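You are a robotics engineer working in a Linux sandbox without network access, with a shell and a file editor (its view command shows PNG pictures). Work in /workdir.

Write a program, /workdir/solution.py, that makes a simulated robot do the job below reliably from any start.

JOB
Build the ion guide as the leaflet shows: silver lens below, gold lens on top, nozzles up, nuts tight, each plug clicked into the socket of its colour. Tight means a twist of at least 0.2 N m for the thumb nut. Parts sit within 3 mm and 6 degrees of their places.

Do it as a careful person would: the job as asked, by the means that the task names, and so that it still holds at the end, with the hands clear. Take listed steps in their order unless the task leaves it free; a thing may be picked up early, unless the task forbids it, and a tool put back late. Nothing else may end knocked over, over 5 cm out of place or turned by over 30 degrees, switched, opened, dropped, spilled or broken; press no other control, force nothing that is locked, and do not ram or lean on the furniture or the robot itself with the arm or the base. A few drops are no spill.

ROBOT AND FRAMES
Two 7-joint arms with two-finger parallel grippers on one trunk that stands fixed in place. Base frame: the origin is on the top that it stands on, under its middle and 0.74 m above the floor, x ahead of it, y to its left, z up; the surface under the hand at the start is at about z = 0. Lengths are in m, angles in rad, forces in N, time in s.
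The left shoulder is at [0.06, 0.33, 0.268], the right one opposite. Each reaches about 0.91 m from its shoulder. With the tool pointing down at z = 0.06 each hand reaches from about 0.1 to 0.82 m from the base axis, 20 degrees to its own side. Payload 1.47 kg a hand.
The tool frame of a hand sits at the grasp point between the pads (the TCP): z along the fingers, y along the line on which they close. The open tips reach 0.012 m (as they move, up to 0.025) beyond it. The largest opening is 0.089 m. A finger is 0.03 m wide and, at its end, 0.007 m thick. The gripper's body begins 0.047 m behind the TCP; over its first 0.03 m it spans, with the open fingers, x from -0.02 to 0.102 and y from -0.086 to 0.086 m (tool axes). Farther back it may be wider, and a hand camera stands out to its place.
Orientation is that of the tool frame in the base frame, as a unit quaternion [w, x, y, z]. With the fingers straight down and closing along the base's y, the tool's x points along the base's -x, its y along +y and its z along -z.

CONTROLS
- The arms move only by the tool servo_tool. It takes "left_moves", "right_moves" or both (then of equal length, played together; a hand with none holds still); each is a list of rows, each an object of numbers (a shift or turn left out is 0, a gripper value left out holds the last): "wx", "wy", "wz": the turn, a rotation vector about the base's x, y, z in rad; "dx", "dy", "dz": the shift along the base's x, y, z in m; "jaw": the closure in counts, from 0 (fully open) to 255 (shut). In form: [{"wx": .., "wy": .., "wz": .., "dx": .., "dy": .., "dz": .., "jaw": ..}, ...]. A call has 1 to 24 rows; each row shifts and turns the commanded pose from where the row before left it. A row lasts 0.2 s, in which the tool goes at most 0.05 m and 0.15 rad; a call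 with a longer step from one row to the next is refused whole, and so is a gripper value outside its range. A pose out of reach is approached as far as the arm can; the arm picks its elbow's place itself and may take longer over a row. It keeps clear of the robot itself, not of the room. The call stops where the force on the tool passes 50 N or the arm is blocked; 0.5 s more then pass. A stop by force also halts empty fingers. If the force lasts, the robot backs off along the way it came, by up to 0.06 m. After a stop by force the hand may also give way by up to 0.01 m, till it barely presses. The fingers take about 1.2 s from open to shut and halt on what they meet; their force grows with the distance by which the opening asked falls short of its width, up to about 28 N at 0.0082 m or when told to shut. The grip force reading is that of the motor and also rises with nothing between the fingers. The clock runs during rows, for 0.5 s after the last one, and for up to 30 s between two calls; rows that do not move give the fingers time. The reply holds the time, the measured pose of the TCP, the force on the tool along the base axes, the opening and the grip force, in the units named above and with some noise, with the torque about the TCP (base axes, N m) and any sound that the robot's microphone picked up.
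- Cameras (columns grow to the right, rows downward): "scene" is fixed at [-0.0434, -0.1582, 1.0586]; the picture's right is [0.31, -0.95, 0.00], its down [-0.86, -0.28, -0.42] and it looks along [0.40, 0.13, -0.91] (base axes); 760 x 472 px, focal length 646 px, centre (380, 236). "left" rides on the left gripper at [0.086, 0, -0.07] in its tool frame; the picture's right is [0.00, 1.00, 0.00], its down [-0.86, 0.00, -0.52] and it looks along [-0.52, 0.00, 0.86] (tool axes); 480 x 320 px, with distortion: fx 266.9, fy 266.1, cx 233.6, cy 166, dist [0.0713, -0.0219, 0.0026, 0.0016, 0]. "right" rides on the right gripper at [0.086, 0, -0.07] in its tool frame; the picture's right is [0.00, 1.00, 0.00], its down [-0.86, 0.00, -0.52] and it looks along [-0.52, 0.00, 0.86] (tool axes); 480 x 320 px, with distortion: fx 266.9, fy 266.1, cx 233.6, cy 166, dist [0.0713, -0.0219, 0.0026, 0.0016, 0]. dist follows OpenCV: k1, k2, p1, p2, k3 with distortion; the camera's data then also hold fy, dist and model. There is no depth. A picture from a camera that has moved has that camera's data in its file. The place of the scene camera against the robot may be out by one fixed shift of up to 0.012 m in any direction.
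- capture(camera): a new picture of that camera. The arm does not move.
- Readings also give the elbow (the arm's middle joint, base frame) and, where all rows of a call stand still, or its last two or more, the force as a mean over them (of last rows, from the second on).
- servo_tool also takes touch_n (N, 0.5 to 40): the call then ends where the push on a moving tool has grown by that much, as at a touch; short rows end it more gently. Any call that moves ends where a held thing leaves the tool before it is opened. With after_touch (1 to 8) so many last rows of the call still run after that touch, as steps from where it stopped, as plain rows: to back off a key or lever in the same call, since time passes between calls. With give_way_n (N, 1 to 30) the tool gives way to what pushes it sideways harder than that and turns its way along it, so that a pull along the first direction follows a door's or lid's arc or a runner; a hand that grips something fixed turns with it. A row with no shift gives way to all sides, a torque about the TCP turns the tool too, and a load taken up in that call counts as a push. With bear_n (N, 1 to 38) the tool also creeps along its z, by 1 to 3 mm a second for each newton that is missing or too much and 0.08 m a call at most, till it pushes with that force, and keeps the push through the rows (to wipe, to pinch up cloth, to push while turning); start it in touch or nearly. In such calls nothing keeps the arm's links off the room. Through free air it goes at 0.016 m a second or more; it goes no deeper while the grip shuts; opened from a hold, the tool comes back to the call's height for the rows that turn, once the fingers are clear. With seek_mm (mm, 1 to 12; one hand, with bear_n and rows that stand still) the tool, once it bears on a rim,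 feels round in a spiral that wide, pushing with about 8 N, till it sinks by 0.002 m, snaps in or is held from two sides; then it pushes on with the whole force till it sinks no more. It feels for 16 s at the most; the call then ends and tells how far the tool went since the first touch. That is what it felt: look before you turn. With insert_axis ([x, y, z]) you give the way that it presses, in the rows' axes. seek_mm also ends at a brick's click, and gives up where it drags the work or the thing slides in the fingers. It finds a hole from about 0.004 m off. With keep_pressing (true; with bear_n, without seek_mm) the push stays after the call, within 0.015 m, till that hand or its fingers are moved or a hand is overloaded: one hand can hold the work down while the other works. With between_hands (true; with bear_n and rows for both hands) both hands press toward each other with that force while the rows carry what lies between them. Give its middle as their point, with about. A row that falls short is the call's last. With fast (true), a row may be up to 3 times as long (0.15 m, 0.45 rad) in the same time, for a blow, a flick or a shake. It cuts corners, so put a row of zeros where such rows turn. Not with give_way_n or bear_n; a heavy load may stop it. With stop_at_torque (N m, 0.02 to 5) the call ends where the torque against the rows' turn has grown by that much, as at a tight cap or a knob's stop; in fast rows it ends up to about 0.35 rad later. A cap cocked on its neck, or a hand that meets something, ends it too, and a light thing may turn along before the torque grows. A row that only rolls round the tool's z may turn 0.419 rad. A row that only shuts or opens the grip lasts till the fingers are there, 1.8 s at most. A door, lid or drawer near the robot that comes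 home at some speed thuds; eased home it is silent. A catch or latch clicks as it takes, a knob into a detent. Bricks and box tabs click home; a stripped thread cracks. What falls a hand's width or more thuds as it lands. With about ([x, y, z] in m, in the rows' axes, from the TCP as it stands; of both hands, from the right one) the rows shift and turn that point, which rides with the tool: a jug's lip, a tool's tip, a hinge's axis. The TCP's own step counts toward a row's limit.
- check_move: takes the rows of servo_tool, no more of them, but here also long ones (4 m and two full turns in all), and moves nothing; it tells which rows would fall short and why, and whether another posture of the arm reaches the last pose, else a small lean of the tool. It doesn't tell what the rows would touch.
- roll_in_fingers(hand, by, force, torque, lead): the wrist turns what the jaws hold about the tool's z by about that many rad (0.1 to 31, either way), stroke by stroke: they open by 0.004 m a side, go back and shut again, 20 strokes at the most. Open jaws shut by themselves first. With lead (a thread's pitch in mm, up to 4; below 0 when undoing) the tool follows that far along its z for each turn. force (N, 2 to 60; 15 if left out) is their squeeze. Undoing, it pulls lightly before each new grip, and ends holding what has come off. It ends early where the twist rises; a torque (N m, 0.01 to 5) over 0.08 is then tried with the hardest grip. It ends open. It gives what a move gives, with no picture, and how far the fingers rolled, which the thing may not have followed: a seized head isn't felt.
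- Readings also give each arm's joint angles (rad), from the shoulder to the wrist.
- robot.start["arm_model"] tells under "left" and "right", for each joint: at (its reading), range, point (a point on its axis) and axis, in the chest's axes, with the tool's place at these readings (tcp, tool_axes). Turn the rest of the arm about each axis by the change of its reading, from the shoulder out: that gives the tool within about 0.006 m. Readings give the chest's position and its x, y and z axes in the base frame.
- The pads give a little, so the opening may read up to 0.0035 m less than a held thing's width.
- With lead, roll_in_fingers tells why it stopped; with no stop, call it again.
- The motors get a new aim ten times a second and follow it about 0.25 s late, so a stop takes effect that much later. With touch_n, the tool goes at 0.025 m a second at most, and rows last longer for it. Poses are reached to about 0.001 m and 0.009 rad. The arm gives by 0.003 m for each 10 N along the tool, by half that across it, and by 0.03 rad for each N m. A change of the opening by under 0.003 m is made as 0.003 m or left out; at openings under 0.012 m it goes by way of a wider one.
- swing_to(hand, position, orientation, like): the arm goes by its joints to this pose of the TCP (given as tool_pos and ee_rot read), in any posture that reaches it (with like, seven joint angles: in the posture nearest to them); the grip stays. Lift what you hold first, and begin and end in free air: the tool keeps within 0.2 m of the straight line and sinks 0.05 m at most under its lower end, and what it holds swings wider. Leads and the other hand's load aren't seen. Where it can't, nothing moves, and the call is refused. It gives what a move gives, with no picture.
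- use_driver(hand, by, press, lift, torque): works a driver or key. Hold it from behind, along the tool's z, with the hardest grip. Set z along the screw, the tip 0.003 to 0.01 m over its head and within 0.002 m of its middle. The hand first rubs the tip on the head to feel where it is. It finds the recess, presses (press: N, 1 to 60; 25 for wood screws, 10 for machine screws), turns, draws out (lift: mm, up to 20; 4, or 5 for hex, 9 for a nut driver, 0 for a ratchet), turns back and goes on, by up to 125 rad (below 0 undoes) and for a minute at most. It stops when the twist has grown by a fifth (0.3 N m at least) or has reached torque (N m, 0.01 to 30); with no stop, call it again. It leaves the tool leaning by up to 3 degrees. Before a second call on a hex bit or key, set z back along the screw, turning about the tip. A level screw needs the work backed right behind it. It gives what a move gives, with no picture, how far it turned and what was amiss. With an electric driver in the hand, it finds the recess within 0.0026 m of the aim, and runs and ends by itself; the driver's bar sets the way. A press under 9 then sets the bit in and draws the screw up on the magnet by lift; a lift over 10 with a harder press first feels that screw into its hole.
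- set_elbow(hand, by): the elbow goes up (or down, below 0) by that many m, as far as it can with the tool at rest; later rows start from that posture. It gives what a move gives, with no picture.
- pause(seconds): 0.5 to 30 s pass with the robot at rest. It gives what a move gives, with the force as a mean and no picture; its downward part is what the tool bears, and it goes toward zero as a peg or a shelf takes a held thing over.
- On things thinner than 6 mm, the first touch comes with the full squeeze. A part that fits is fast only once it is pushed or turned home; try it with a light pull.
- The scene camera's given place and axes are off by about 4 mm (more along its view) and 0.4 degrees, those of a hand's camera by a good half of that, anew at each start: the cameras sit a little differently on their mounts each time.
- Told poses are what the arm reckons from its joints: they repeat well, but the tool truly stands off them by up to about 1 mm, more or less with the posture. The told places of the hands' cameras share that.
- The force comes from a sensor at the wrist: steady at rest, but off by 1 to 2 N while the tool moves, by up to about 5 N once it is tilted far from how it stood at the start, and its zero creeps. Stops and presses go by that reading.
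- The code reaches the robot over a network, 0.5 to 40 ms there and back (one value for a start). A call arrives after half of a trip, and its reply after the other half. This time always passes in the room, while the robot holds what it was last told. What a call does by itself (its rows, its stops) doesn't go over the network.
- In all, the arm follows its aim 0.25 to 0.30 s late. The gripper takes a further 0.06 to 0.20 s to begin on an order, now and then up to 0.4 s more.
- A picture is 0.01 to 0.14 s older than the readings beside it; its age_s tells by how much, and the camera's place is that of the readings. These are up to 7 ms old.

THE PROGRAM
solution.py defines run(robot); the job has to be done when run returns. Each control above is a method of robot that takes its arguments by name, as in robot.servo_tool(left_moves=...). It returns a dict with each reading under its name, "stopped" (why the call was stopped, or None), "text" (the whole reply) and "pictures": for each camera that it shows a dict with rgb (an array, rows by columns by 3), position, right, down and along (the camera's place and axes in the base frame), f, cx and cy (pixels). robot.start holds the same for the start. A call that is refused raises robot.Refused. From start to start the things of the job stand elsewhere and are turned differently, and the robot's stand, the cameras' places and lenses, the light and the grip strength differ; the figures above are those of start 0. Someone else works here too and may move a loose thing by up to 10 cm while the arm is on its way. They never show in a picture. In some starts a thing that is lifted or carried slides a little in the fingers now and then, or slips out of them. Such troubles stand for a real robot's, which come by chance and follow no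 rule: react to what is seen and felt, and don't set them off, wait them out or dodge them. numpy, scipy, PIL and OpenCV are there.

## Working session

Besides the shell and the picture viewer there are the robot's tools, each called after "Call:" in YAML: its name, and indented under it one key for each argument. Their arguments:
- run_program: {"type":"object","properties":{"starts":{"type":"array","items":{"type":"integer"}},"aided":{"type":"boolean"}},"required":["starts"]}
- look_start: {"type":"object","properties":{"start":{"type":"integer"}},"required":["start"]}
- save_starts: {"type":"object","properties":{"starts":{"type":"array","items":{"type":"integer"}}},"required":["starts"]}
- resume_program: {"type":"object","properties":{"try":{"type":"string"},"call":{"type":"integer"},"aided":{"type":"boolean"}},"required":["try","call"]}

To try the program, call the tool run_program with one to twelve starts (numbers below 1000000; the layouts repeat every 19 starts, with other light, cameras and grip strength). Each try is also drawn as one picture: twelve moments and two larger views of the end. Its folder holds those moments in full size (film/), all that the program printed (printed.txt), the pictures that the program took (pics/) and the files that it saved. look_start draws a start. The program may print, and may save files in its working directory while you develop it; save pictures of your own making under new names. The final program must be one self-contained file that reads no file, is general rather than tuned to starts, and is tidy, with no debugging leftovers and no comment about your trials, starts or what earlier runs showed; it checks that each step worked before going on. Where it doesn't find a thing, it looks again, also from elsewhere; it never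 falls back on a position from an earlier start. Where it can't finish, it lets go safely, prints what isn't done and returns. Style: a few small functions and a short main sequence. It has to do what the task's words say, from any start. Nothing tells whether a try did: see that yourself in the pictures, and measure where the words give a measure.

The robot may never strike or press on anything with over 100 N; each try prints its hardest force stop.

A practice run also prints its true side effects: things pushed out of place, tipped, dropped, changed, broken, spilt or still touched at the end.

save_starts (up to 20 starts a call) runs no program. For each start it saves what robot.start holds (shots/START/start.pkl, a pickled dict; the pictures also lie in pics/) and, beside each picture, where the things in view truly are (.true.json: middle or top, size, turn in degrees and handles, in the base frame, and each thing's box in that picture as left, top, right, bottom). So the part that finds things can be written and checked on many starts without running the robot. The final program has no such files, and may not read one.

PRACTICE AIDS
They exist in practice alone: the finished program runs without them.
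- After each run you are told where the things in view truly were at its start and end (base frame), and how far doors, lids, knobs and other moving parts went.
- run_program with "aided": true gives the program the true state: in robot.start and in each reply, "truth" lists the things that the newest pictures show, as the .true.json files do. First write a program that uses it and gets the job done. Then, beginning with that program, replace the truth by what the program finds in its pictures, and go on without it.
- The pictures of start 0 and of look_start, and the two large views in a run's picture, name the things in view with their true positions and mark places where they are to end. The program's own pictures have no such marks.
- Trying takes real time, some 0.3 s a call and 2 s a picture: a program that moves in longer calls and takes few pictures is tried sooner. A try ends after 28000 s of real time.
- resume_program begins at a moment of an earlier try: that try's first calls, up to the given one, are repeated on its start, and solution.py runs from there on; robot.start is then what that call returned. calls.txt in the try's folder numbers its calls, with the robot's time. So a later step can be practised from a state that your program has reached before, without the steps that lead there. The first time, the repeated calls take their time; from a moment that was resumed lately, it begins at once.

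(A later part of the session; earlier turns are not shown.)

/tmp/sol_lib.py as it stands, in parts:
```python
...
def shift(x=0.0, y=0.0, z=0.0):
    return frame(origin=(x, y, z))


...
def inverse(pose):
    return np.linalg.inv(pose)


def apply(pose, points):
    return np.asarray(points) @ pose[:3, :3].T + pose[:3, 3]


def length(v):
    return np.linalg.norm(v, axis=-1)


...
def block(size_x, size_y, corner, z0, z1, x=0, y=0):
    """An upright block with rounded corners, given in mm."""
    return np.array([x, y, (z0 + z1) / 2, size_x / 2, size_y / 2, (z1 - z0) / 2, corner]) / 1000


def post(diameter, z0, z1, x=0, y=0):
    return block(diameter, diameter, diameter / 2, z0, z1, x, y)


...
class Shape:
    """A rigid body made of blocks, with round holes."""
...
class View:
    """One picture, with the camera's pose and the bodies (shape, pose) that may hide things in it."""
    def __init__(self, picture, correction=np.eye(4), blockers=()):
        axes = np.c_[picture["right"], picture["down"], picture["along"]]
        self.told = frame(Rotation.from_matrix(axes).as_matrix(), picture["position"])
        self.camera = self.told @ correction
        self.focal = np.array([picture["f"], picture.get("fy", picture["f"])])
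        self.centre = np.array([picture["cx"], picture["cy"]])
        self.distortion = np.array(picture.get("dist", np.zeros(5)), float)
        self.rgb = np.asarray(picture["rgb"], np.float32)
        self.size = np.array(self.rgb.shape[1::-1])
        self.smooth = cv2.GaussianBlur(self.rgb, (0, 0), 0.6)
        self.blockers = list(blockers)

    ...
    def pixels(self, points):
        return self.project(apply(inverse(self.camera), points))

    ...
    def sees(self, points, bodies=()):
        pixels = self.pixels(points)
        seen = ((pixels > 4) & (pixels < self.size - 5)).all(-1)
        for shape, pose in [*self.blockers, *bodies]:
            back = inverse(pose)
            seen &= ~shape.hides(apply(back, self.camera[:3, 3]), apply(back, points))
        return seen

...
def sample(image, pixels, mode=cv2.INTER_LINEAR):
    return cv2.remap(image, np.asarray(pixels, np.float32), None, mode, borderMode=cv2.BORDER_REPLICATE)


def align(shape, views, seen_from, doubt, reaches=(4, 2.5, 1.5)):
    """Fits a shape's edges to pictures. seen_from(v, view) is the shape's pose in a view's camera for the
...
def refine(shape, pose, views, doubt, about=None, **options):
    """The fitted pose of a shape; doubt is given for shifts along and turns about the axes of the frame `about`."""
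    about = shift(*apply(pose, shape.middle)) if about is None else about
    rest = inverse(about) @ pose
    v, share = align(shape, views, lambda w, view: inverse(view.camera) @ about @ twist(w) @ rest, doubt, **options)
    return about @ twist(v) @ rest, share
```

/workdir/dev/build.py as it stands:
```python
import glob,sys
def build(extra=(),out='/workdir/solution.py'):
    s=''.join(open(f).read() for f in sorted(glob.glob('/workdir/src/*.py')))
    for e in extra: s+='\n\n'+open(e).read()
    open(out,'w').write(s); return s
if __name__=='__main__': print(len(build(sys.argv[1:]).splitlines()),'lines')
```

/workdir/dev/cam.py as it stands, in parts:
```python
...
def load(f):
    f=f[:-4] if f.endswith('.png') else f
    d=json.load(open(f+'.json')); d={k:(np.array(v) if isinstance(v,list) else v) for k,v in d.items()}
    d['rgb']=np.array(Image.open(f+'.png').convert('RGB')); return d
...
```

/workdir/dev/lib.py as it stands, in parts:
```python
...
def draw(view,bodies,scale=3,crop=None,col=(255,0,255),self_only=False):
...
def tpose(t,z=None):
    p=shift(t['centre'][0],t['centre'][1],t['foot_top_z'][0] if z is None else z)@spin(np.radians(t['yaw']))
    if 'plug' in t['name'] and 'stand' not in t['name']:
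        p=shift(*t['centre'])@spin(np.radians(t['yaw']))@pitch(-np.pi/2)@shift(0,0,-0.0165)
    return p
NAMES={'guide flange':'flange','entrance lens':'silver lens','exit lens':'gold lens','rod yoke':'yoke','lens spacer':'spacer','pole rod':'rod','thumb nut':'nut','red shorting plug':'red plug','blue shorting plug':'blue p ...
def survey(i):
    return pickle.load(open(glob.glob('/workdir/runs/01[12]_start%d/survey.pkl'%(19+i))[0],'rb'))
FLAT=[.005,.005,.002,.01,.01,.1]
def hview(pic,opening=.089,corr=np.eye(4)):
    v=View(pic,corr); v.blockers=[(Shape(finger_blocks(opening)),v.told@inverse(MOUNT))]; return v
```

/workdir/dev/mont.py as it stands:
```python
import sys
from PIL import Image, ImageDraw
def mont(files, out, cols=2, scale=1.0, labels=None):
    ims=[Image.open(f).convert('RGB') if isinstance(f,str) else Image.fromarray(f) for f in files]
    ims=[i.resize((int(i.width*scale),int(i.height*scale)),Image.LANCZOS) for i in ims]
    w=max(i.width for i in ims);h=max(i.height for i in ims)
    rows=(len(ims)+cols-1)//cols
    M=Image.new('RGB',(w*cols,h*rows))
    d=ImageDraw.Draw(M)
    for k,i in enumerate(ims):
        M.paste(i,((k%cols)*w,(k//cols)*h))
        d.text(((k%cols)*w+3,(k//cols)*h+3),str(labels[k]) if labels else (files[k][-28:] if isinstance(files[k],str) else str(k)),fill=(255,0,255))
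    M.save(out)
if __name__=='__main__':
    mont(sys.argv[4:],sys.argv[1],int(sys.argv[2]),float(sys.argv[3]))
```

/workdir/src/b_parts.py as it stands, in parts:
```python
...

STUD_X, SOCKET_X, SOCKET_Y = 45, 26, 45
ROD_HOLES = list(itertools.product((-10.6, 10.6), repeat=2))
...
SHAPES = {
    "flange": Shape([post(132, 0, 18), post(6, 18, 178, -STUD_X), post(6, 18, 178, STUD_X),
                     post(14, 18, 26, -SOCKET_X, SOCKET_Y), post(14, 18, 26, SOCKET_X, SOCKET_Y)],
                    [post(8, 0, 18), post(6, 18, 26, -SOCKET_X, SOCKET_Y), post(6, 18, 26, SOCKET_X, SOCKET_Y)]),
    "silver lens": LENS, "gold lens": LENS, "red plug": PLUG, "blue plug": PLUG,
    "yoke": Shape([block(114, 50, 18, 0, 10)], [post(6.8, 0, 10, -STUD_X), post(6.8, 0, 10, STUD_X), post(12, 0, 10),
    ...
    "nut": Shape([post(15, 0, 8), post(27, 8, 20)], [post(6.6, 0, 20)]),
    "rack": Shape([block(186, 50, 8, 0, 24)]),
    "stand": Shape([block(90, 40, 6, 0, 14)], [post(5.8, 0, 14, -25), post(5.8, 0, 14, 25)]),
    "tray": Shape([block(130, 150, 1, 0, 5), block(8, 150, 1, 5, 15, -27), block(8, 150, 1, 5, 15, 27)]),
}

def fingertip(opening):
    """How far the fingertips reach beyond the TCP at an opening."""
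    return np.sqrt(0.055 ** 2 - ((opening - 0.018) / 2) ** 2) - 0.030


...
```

View /workdir/dev/m1.png

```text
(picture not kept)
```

```bash
cd /workdir
cat > /tmp/a.py <<'E'
exec(open('/workdir/dev/lib.py').read())
from scipy.optimize import least_squares
# sockets: per-view flange pose from disc + studs, then socket top ring in the flange frame from all views
bare=Shape([post(132,0,18),post(6,18,178,-45),post(6,18,178,45)],[post(8,0,18)])
views=[];ims=[]
for i in range(19):
    pics,truth=survey(i); t=[t for t in truth if t['name']=='guide flange'][0]; P=tpose(t); col=[]
    for h,pr,o,pic in pics[1:]:
        v=hview(pic)
        if v.sees(apply(P,bare.skin)).mean()<.8: continue
        p,sh=refine(bare,P,[v],[.005,.005,.003,.005,.005,.02],reaches=(5,4,2.5,1.5))
        if sh>.6:
            v.P=p; views.append(v)
            c=sample(v.rgb,v.pixels(apply(p,[[-.026-.005,-.045,.03],[.026+.005,-.045,.03]]))[None])[0]; col.append(np.sign(c[:,0]-c[:,2]))
    print(i,np.mean(col,0),end=';')
print(len(views))
for sx in(-1,1):
  for top in (28,32):
    sh=Shape([post(14,18,top,sx*26,-45)],[post(6,18,top,sx*26,-45)]); sh.points,sh.tangents=[a[sh.points[:,2]>.02] for a in (sh.points,sh.tangents)]
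    v,s=align(sh,views,lambda w,view: inverse(view.camera)@view.P@shift(*w),[.005]*3,reaches=(3,2,1.5,1.2,1))
    print(sx,top,v*1000+[sx*26,-45,top],s)
E
python /tmp/a.py
```

```text
0 [ 1. -1.];1 [ 1. -1.];2 [ 1. -1.];3 [ 1. -1.];4 [ 1. -1.];5 [ 1. -1.];6 [ 1. -1.];7 [ 1. -1.];8 [ 1. -1.];9 [ 1. -1.];10 [ 1. -1.];11 [ 1. -1.];12 [ 1.  -0.6];13 [ 1. -1.];14 [ 1. -1.];15 [ 1. -1.];16 [ 1. -1.];17 [ 1. -1.];18 [ 1. -1.];71
-1 28 [-25.9166 -47.628   22.232 ] 0.6183195593587117
-1 32 [-26.1691 -48.2796  28.0073] 0.8080620219536724
1 28 [ 25.9038 -47.474   21.5503] 0.6256243576988925
1 32 [ 26.0956 -48.2706  28.1327] 0.8151526950535793
```

```bash
cd /workdir && sed -i 's/STUD_X, SOCKET_X, SOCKET_Y = 45, 26, 45/STUD_X, SOCKET_X, SOCKET_Y = 45, 26, -48/; s/post(14, 18, 26,/post(14, 18, 28,/g; s/post(6, 18, 26,/post(6, 18, 28,/g; s/block(130, 150, 1, 0, 5)/block(140, 150, 1, 0, 5)/' src/b_parts.py && cat > /tmp/a.py <<'E'
exec(open('/workdir/dev/lib.py').read())
pics,truth=survey(7)
ims=[]
def go(f,name,scale=3,at=None,op=.089,d=FLAT):
    v=hview(load('runs/'+f),op)
    best=None
    for t in truth:
        if NAMES[t['name']]==name:
            p=tpose(t); dd=length(v.pixels(p[:3,3])-v.centre)
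            if best is None or dd<best[0]: best=dd,p
    p,sh=refine(SHAPES[name],best[1],[v],d,reaches=(8,6,4,2.5,1.5))
    im=draw(v,[(SHAPES[name],p)],scale,None if at is not None else (640,480))
    if at is not None: im=cv2.getRectSubPix(im,(640,480),tuple(map(float,v.pixels(apply(p,at))*scale)))
    ims.append(im)
go('004_start7/pics/054_left','flange',7,[0,-.048,.025]);go('004_start7/pics/085_right','flange',9,[-.026,-.048,.025]);go('004_start7/pics/049_left','flange',7,[0,-.048,.025])
go('009_start7/pics/155_right','flange',7,[-.026,-.048,.025]);go('004_start7/pics/056_left','flange',9,[.045,0,.17]);go('004_start7/pics/056_left','flange',9,[-.045,0,.17])
# tray
L=[tpose(t) for t in truth if t['name'].endswith(' lens')]; P=L[0].copy(); P[:3,3]=(L[0][:3,3]+L[1][:3,3])/2; P[2,3]=0
for f in ('004_start7/pics/042_left','009_start7/pics/070_left','004_start7/pics/037_left'):
    v=hview(load('runs/'+f)); p,sh=refine(SHAPES['tray'],P,[v],FLAT,reaches=(8,6,4,2.5,1.5)); ims.append(draw(v,[(SHAPES['tray'],p)],2.1,(640,480)))
mont(ims,'dev/m1.png',3)
E
python /tmp/a.py
```

```text
(no output)
```

View /workdir/dev/m1.png

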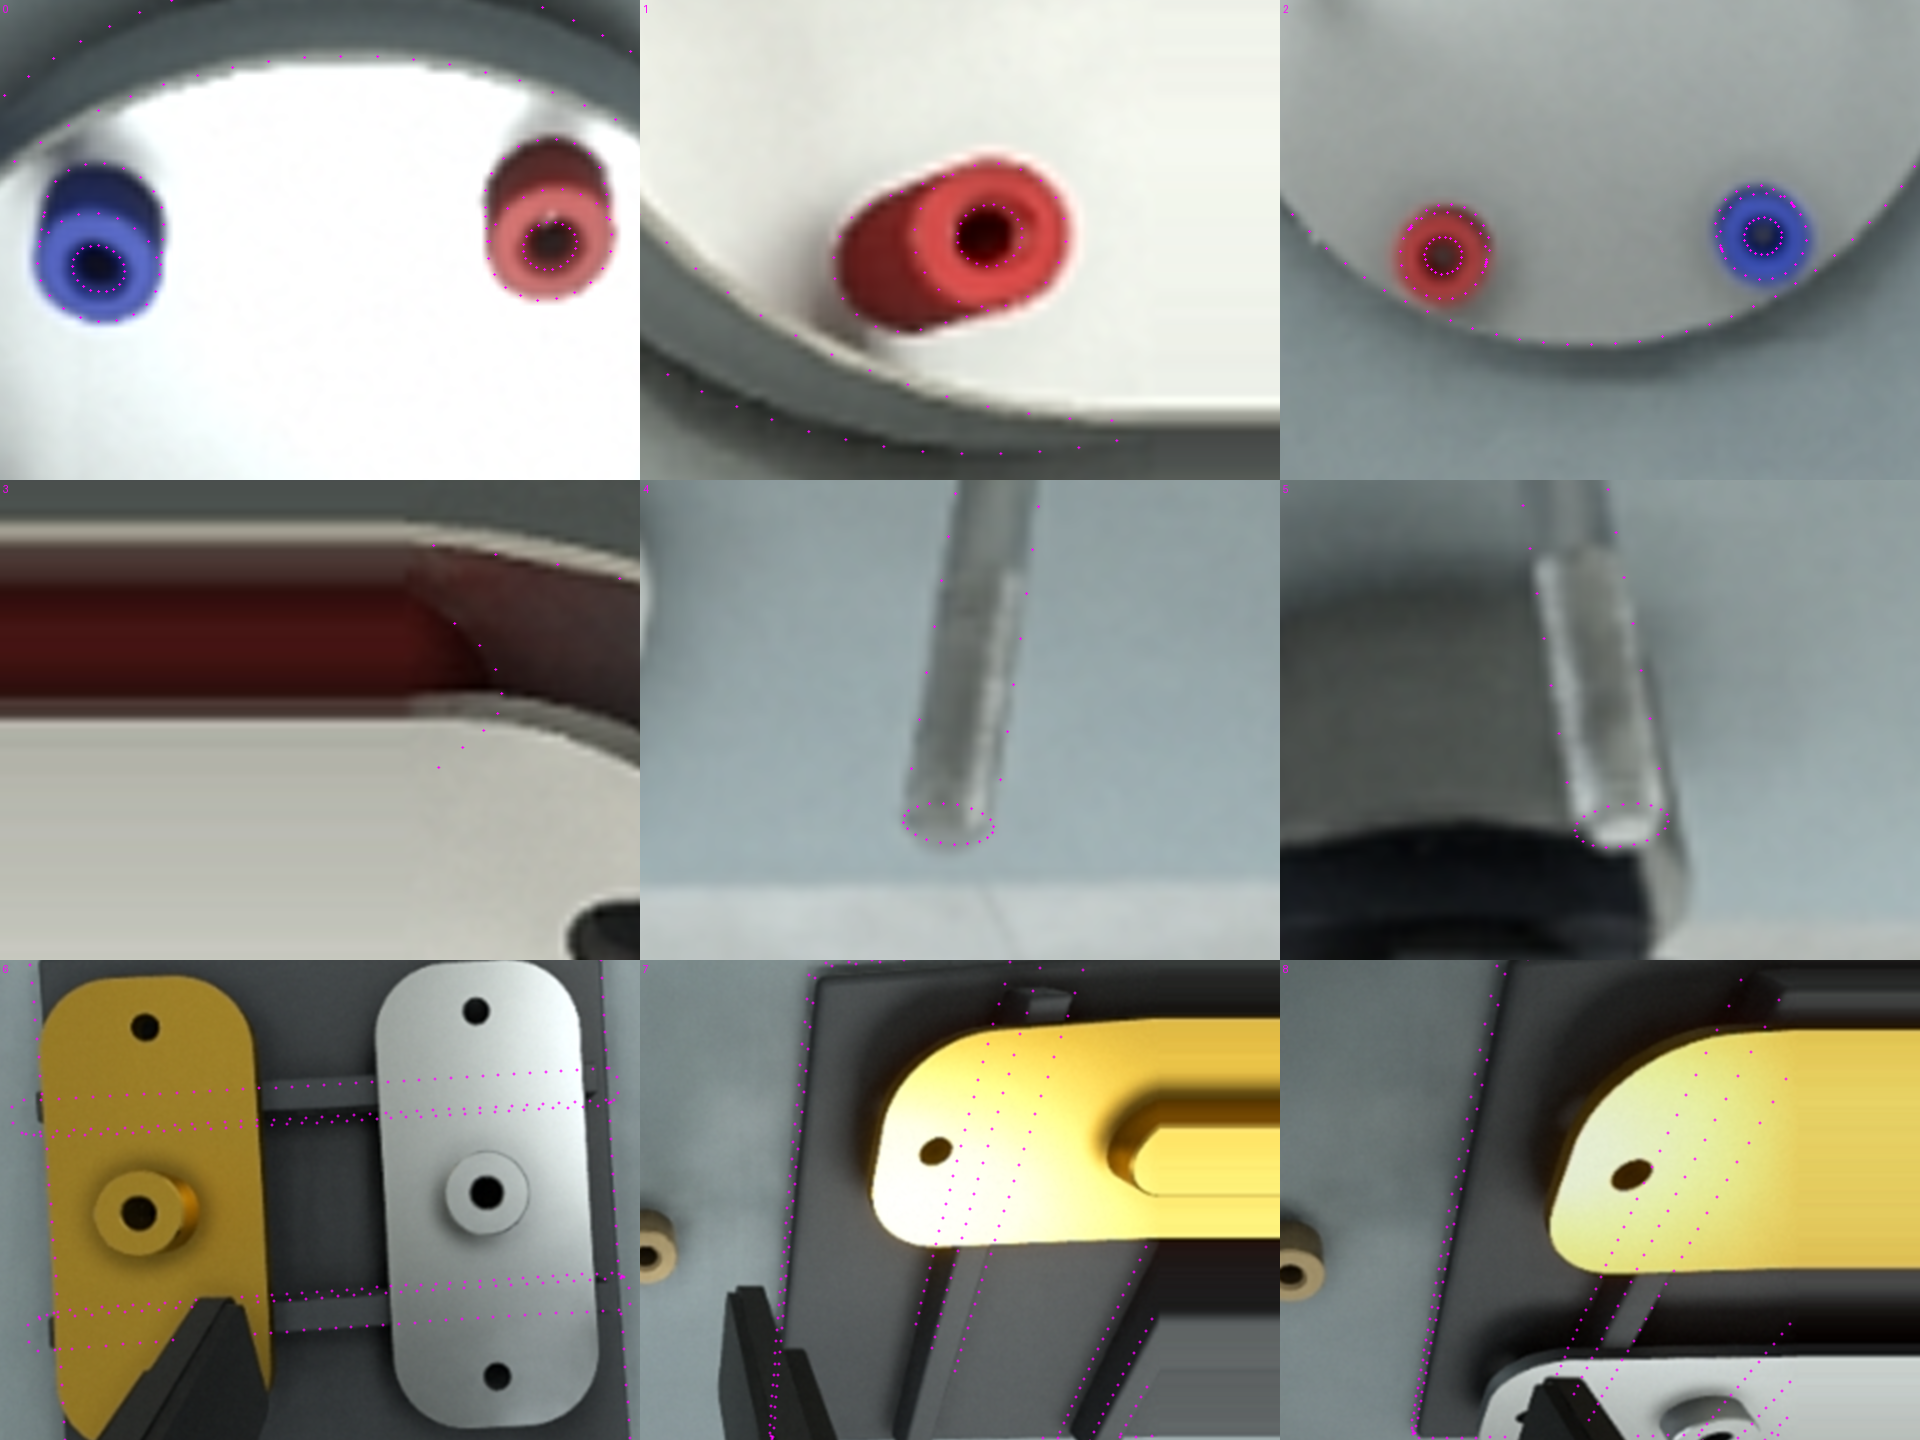

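```bash
cd /workdir && sed -i 's/block(140, 150, 1, 0, 5), block(8, 150, 1, 5, 15, -27), block(8, 150, 1, 5, 15, 27)/block(140, 150, 1, 0, 4), block(8, 136, 1, 4, 15, -25), block(8, 136, 1, 4, 15, 25)/; s/post(132, 0, 18)/post(131, 0, 17.7)/; s/post(6, 18, 28,/post(5.4, 18, 28,/g' src/b_parts.py && cat > /tmp/a.py <<'E'
exec(open('/workdir/dev/lib.py').read())
S={}
PR={'flange':[[0,.03,.018],[0,-.03,.018],[.02,0,.018],[-.02,0,.018]],'yoke':[[.028,0,.01],[-.028,0,.01]],'gold lens':[[.028,0,.004],[-.028,0,.004]],'silver lens':[[.028,0,.004],[-.028,0,.004]],
 'spacer':[[.006,0,.012],[-.006,0,.012],[0,.006,.012],[0,-.006,.012]],'nut':[[.008,0,.02],[-.008,0,.02]],'red plug':[[0,0,.02]],'blue plug':[[0,0,.02]],'rack':[[0,.018,.024],[0,-.018,.024]],'stand':[[0,0,.014]],'rod':[[0,0,.08],[0,0,.06]]}
g=np.stack(np.meshgrid(np.arange(.1,.45,.02),np.arange(-.52,.53,.02),[0.]),-1).reshape(-1,3)
for i in range(19):
    pics,truth=survey(i); tb={}
    for h,pr,o,pic in pics:
        v=hview(pic) if h!='scene' else View(pic)
        ok=v.sees(g)
        if ok.sum()<20: continue
        c=sample(v.smooth,v.pixels(g[ok])[None])[0]; tab=np.median(c,0); tb.setdefault(h,[]).append(tab)
        def feat(c): c=np.log((c+4)/(tab+4)); return np.c_[c.mean(-1),c[:,0]-c[:,1],c[:,1]-c[:,2]]
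        if h=='scene': continue
        f=feat(c); S.setdefault('table',[]).append(f[np.abs(f[:,1:]).max(1)<.06])
        for t in truth:
            n=NAMES[t['name']]
            if n=='leaflet':
                P=tpose(t); continue
            if n not in PR: continue
            P=tpose(t)
            if v.sees(apply(P,SHAPES[n].skin)).mean()<.95: continue
            P,sh=refine(SHAPES[n],P,[v],FLAT,reaches=(3,1.5))
            if sh>.5: S.setdefault(n,[]).append(feat(sample(v.smooth,v.pixels(apply(P,PR[n]))[None])[0]))
    print(i,[ (h[0],np.median(x,0).round().astype(int).tolist(),np.ptp(np.log(np.array(x)[:,0]/np.array(x)[:,2])).round(2)) for h,x in tb.items()])
for n,x in S.items():
    x=np.vstack(x); print('%-12s'%n,len(x),*[np.percentile(x[:,k],[1,10,50,90,99]).round(2) for k in range(3)])
E
python /tmp/a.py | sed 's/np.float32//g'
```

```text
0 [('s', [143, 146, 144], (0.0)), ('r', [132, 141, 144], (0.02)), ('l', [135, 145, 149], (0.02))]
1 [('s', [106, 114, 117], (0.0)), ('r', [146, 148, 147], (0.01)), ('l', [130, 142, 147], (0.01))]
2 [('s', [111, 120, 116], (0.0)), ('r', [136, 150, 152], (0.01)), ('l', [126, 134, 135], (0.03))]
3 [('s', [141, 144, 142], (0.0)), ('r', [141, 148, 149], (0.02)), ('l', [138, 144, 143], (0.03))]
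4 [('s', [123, 135, 140], (0.0)), ('r', [115, 123, 126], (0.01)), ('l', [120, 132, 132], (0.01))]
5 [('s', [132, 128, 119], (0.0)), ('r', [96, 101, 101], (0.01)), ('l', [128, 136, 135], (0.01))]
6 [('s', [127, 127, 127], (0.0)), ('r', [128, 142, 150], (0.02)), ('l', [141, 156, 161], (0.01))]
7 [('s', [116, 128, 134], (0.0)), ('r', [108, 118, 124], (0.01)), ('l', [135, 144, 149], (0.03))]
8 [('s', [119, 122, 119], (0.0)), ('r', [141, 149, 146], (0.02)), ('l', [139, 149, 148], (0.01))]
9 [('s', [123, 128, 133], (0.0)), ('r', [127, 136, 141], (0.02)), ('l', [124, 135, 142], (0.03))]
10 [('s', [137, 150, 153], (0.0)), ('r', [147, 150, 147], (0.02)), ('l', [149, 153, 152], (0.02))]
11 [('s', [127, 129, 125], (0.0)), ('r', [150, 154, 152], (0.02)), ('l', [141, 150, 154], (0.01))]
12 [('s', [129, 130, 131], (0.0)), ('r', [153, 165, 171], (0.02)), ('l', [142, 145, 146], (0.03))]
13 [('s', [108, 116, 113], (0.0)), ('r', [147, 160, 165], (0.02)), ('l', [137, 145, 148], (0.02))]
14 [('s', [94, 101, 101], (0.0)), ('r', [146, 156, 155], (0.03)), ('l', [121, 132, 132], (0.05))]
15 [('s', [129, 136, 133], (0.0)), ('r', [142, 153, 146], (0.03)), ('l', [154, 163, 160], (0.02))]
16 [('s', [144, 147, 141], (0.0)), ('r', [129, 130, 123], (0.03)), ('l', [129, 129, 119], (0.03))]
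17 [('s', [119, 124, 122], (0.0)), ('r', [146, 149, 151], (0.02)), ('l', [140, 151, 154], (0.03))]
18 [('s', [88, 95, 95], (0.0)), ('r', [140, 153, 156], (0.03)), ('l', [154, 165, 169], (0.01))]
table        103487 [-1.09 -0.37 -0.    0.09  0.45] [-0.02 -0.01 -0.    0.04  0.06] [-0.03 -0.01 -0.    0.01  0.05]
yoke         288 [0.27 0.35 0.41 0.48 0.56] [0.04 0.07 0.07 0.08 0.09] [0.02 0.06 0.08 0.09 0.09]
red plug     89 [-0.84 -0.74 -0.56 -0.37 -0.28] [0.88 0.93 1.05 1.15 1.2 ] [-0.02 -0.    0.01  0.03  0.04]
rod          384 [-1.12 -0.92 -0.5  -0.03  0.41] [-0.04 -0.03 -0.01  0.06  0.07] [-0.05 -0.03 -0.01  0.04  0.06]
nut          346 [-1.04 -0.97 -0.8  -0.61 -0.49] [0.03 0.04 0.06 0.07 0.09] [-0.01  0.01  0.02  0.04  0.06]
blue plug    86 [-0.79 -0.64 -0.44 -0.31 -0.29] [-0.2  -0.18 -0.13 -0.09 -0.06] [-0.84 -0.8  -0.73 -0.67 -0.52]
stand        68 [-0.71 -0.66 -0.56 -0.49 -0.41] [0.01 0.02 0.03 0.05 0.05] [-0.03 -0.03 -0.01  0.    0.01]
flange       108 [-0.19  0.15  0.38  0.53  0.57] [0.02 0.04 0.05 0.07 0.09] [-0.02 -0.    0.02  0.03  0.04]
silver lens  180 [0.1  0.16 0.4  0.54 0.61] [0.03 0.03 0.05 0.06 0.08] [-0.02 -0.    0.02  0.05  0.06]
gold lens    122 [-0.53 -0.45 -0.17  0.1   0.28] [0.07 0.23 0.28 0.3  0.33] [0.59 0.9  1.02 1.08 1.14]
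spacer       1484 [-0.72 -0.11  0.02  0.1   0.15] [0.02 0.14 0.17 0.19 0.25] [0.03 0.18 0.24 0.29 0.41]
rack         62 [-0.94 -0.87 -0.71 -0.26  0.06] [-0.02  0.    0.03  0.05  0.06] [-0.04 -0.03 -0.01  0.02  0.04]
```

```bash
cd /workdir && cat > /tmp/a.py <<'E'
exec(open('/workdir/dev/lib.py').read())
M=Shape([post(90,0,45),block(110,60,5,45,100,0,0),post(50,100,1000,-20,0)])
B=Shape([post(126,0,10,60,330),post(90,10,200,60,330),post(126,0,10,60,-330),post(90,10,200,60,-330)])
ims=[]
for i in (0,5,11):
    pics,truth=survey(i); print(pics[0][3]['position'])
    for k in (5,6,7,14):
        v=hview(pics[k][3]); ims.append(draw(v,[(M,np.eye(4)),(B,np.eye(4))],1.0))
for f in ('004_start7/pics/090_right','004_start7/pics/056_left','009_start7/pics/140_right'):
    v=hview(load('runs/'+f)); ims.append(draw(v,[(M,np.eye(4)),(B,np.eye(4))],1.0))
ims.append(np.array(__import__('PIL.Image').Image.open(sorted(glob.glob('runs/011_start19/film/*'))[0]).convert('RGB').resize((480,320))))
mont(ims,'dev/m1.png',4)
E
python /tmp/a.py
```

```text
[-0.1182 -0.5403  0.8897]
[-0.2346  0.3497  0.9374]
[-0.0821 -0.0901  1.0994]
```

View /workdir/dev/m1.png

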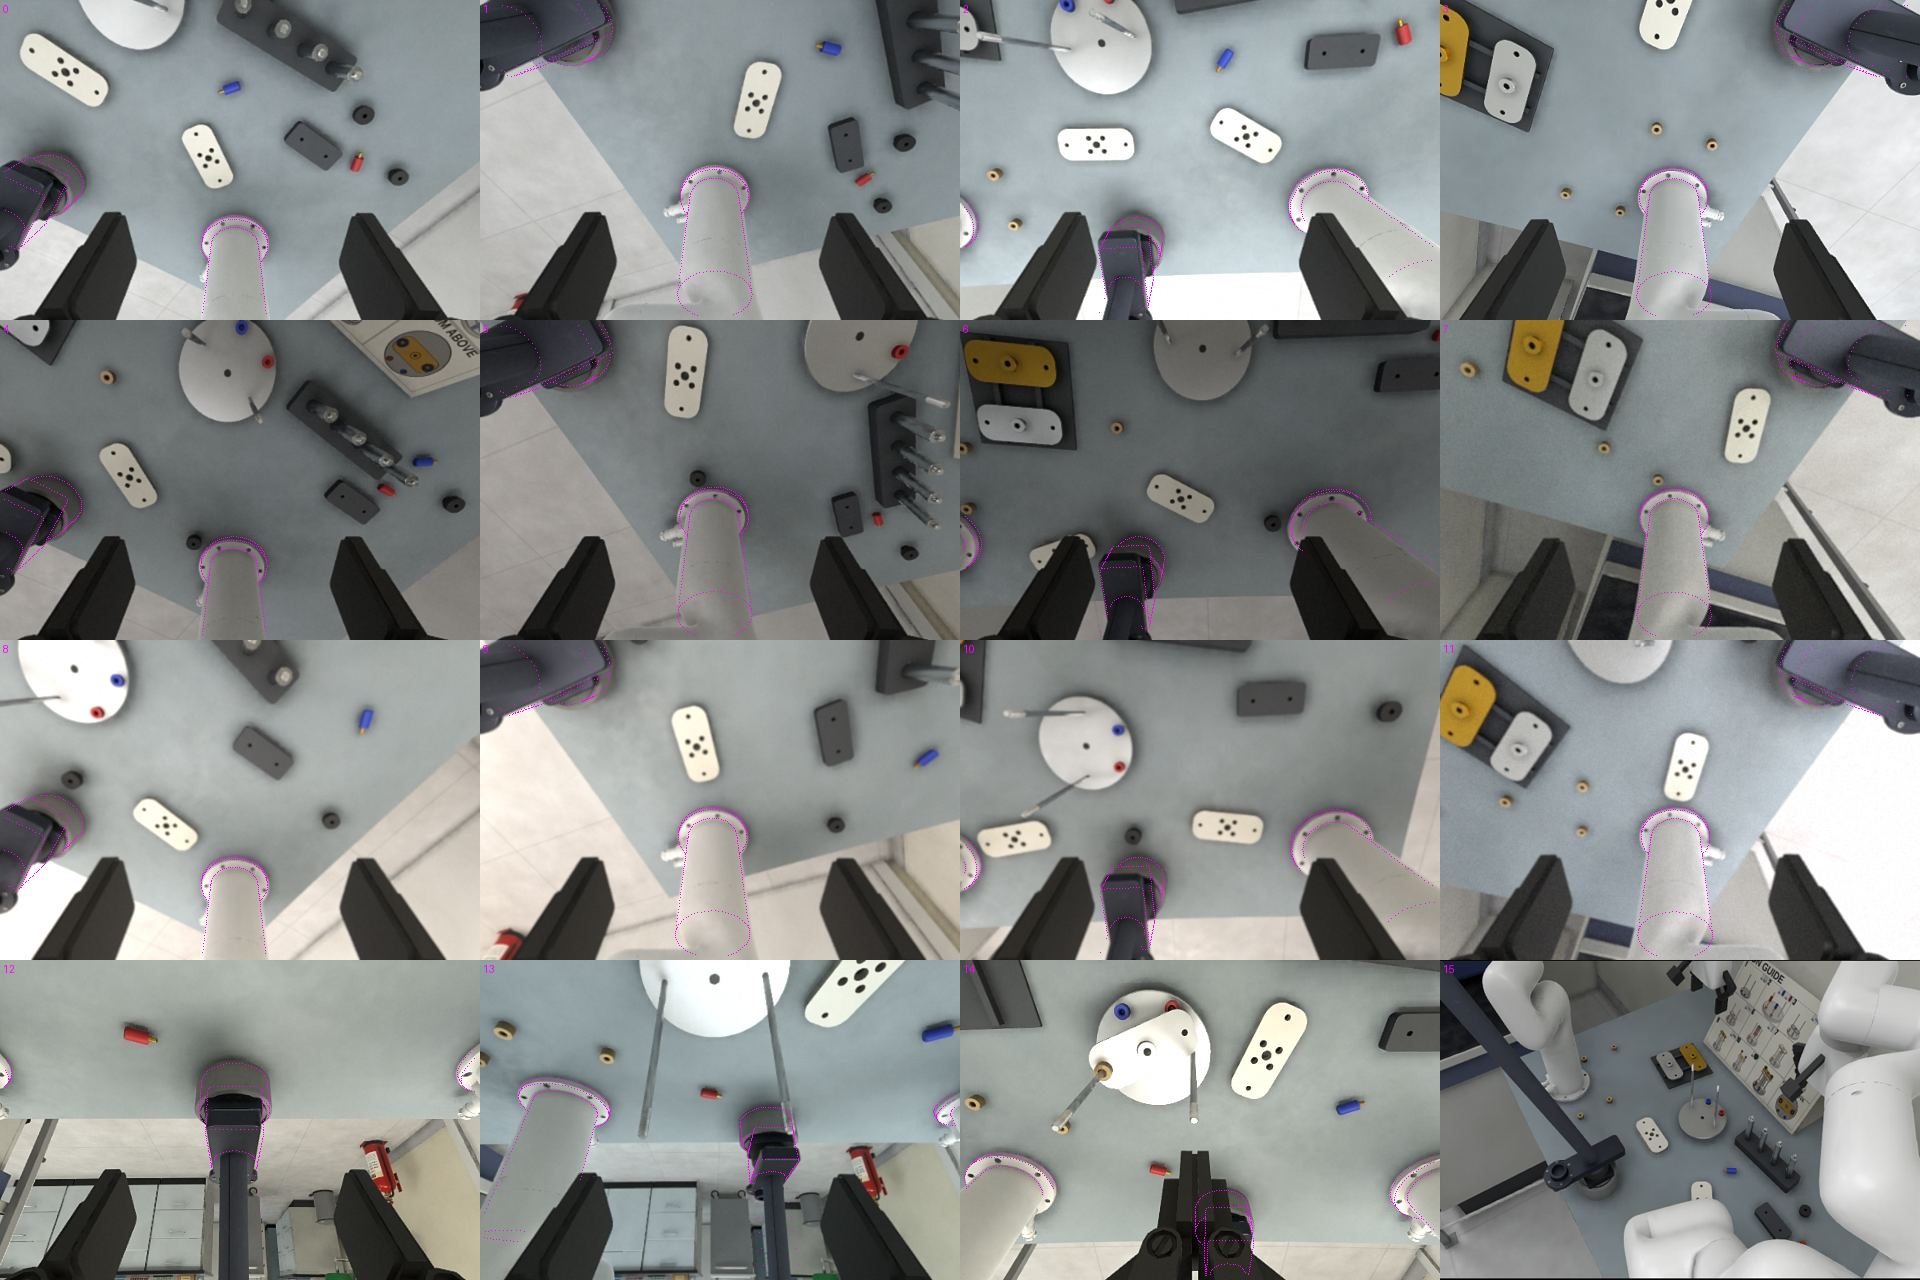

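```bash
cd /workdir && python - <<'E'
s=open('src/b_parts.py').read()
s=s.replace('''    "rack": Shape([block(186, 50, 8, 0, 24)]),
''','''    "rack": Shape([block(186, 50, 8, 0, 24)]),
    "leaflet": Shape([block(324, 420, 1, -4, 0, 162)]),
''')
s=s.replace('''

def fingertip(''','''RACK_SLOTS = [shift(x, 0, 0.003) for x in (-0.069, -0.023, 0.023, 0.069)]
TRAY_HEIGHT, LEAFLET_SLOPE = 0.015, 0.955
ROBOT_FEET = Shape([post(90, 0, 45), block(130, 60, 5, 45, 100, -10), post(50, 100, 1000, -20),
                    *(part for y in (-330, 330) for part in (post(126, 0, 10, 60, y), post(92, 10, 200, 60, y),
                                                             block(60, 60, 5, 0, 70, -10, y)))])

# Lowest and highest brightness, red over green and green over blue (logarithms), against the table's.
RED, BLUE = [(-1.6, 0.45, -0.3), (0.6, 2.5, 0.3)], [(-1.6, -0.5, -2.5), (0.6, 0.1, -0.33)]
GOLD, TAN = [(-1.4, 0.0, 0.5), (1.0, 0.6, 3.0)], [(-1.2, 0.09, 0.13), (0.6, 0.35, 0.5)]
CREAM, PALE = [(0.1, -0.02, -0.02), (2.0, 0.16, 0.2)], [(-0.4, 0.0, -0.04), (2.0, 0.14, 0.1)]
DARK, TABLE = [(-4.0, -0.1, -0.12), (-0.42, 0.16, 0.14)], [(-0.5, -0.03, -0.03), (0.2, 0.03, 0.03)]
PAINTS = {"flange": PALE, "silver lens": PALE, "gold lens": GOLD, "red plug": RED, "blue plug": BLUE, "yoke": CREAM,
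          "spacer": TAN, "nut": DARK, "rack": DARK, "stand": DARK, "tray": DARK, "leaflet": CREAM, "rod": PALE}


def fingertip(''',1)
open('src/b_parts.py','w').write(s)
E
cat > /tmp/a.py <<'E'
exec(open('/workdir/dev/lib.py').read())
core=np.stack(np.meshgrid(np.arange(.12,.43,.02),np.arange(-.5,.51,.02),[0.]),-1).reshape(-1,3)
def tones(rgb):
    c=np.log(rgb+4); return np.stack([c.mean(-1),c[...,0]-c[...,1],c[...,1]-c[...,2]],-1)
ims=[]
for i,ks in ((0,(4,6,12)),(5,(5,7,12)),(14,(3,11,13)),(16,(4,7,14))):
    pics,truth=survey(i)
    for k in ks:
        V=[hview(p[3]) for p in pics if p[0]==pics[k][0]]
        tint=np.median(np.vstack([sample(tones(v.smooth),v.pixels(core)[None])[0][v.sees(core)] for v in V]),0)
        v=hview(pics[k][3]); t=tones(v.smooth)-tint
        like=(np.abs(t[...,1:])<.025).all(-1); t[...,0]-=np.percentile(t[...,0][like],60)
        out=np.zeros((320,480,3),np.uint8)+60
        for P,c in ((TABLE,(0,110,110)),(DARK,(0,0,0)),(PALE,(170,170,170)),(CREAM,(255,255,200)),(TAN,(200,120,50)),(GOLD,(255,200,0)),(RED,(255,0,0)),(BLUE,(0,0,255))):
            out[cv2.inRange(t,np.array(P[0]),np.array(P[1]))>0]=c
        ims.append(out)
mont(ims,'dev/m1.png',3)
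E
python /tmp/a.py
```

```text
(no output)
```

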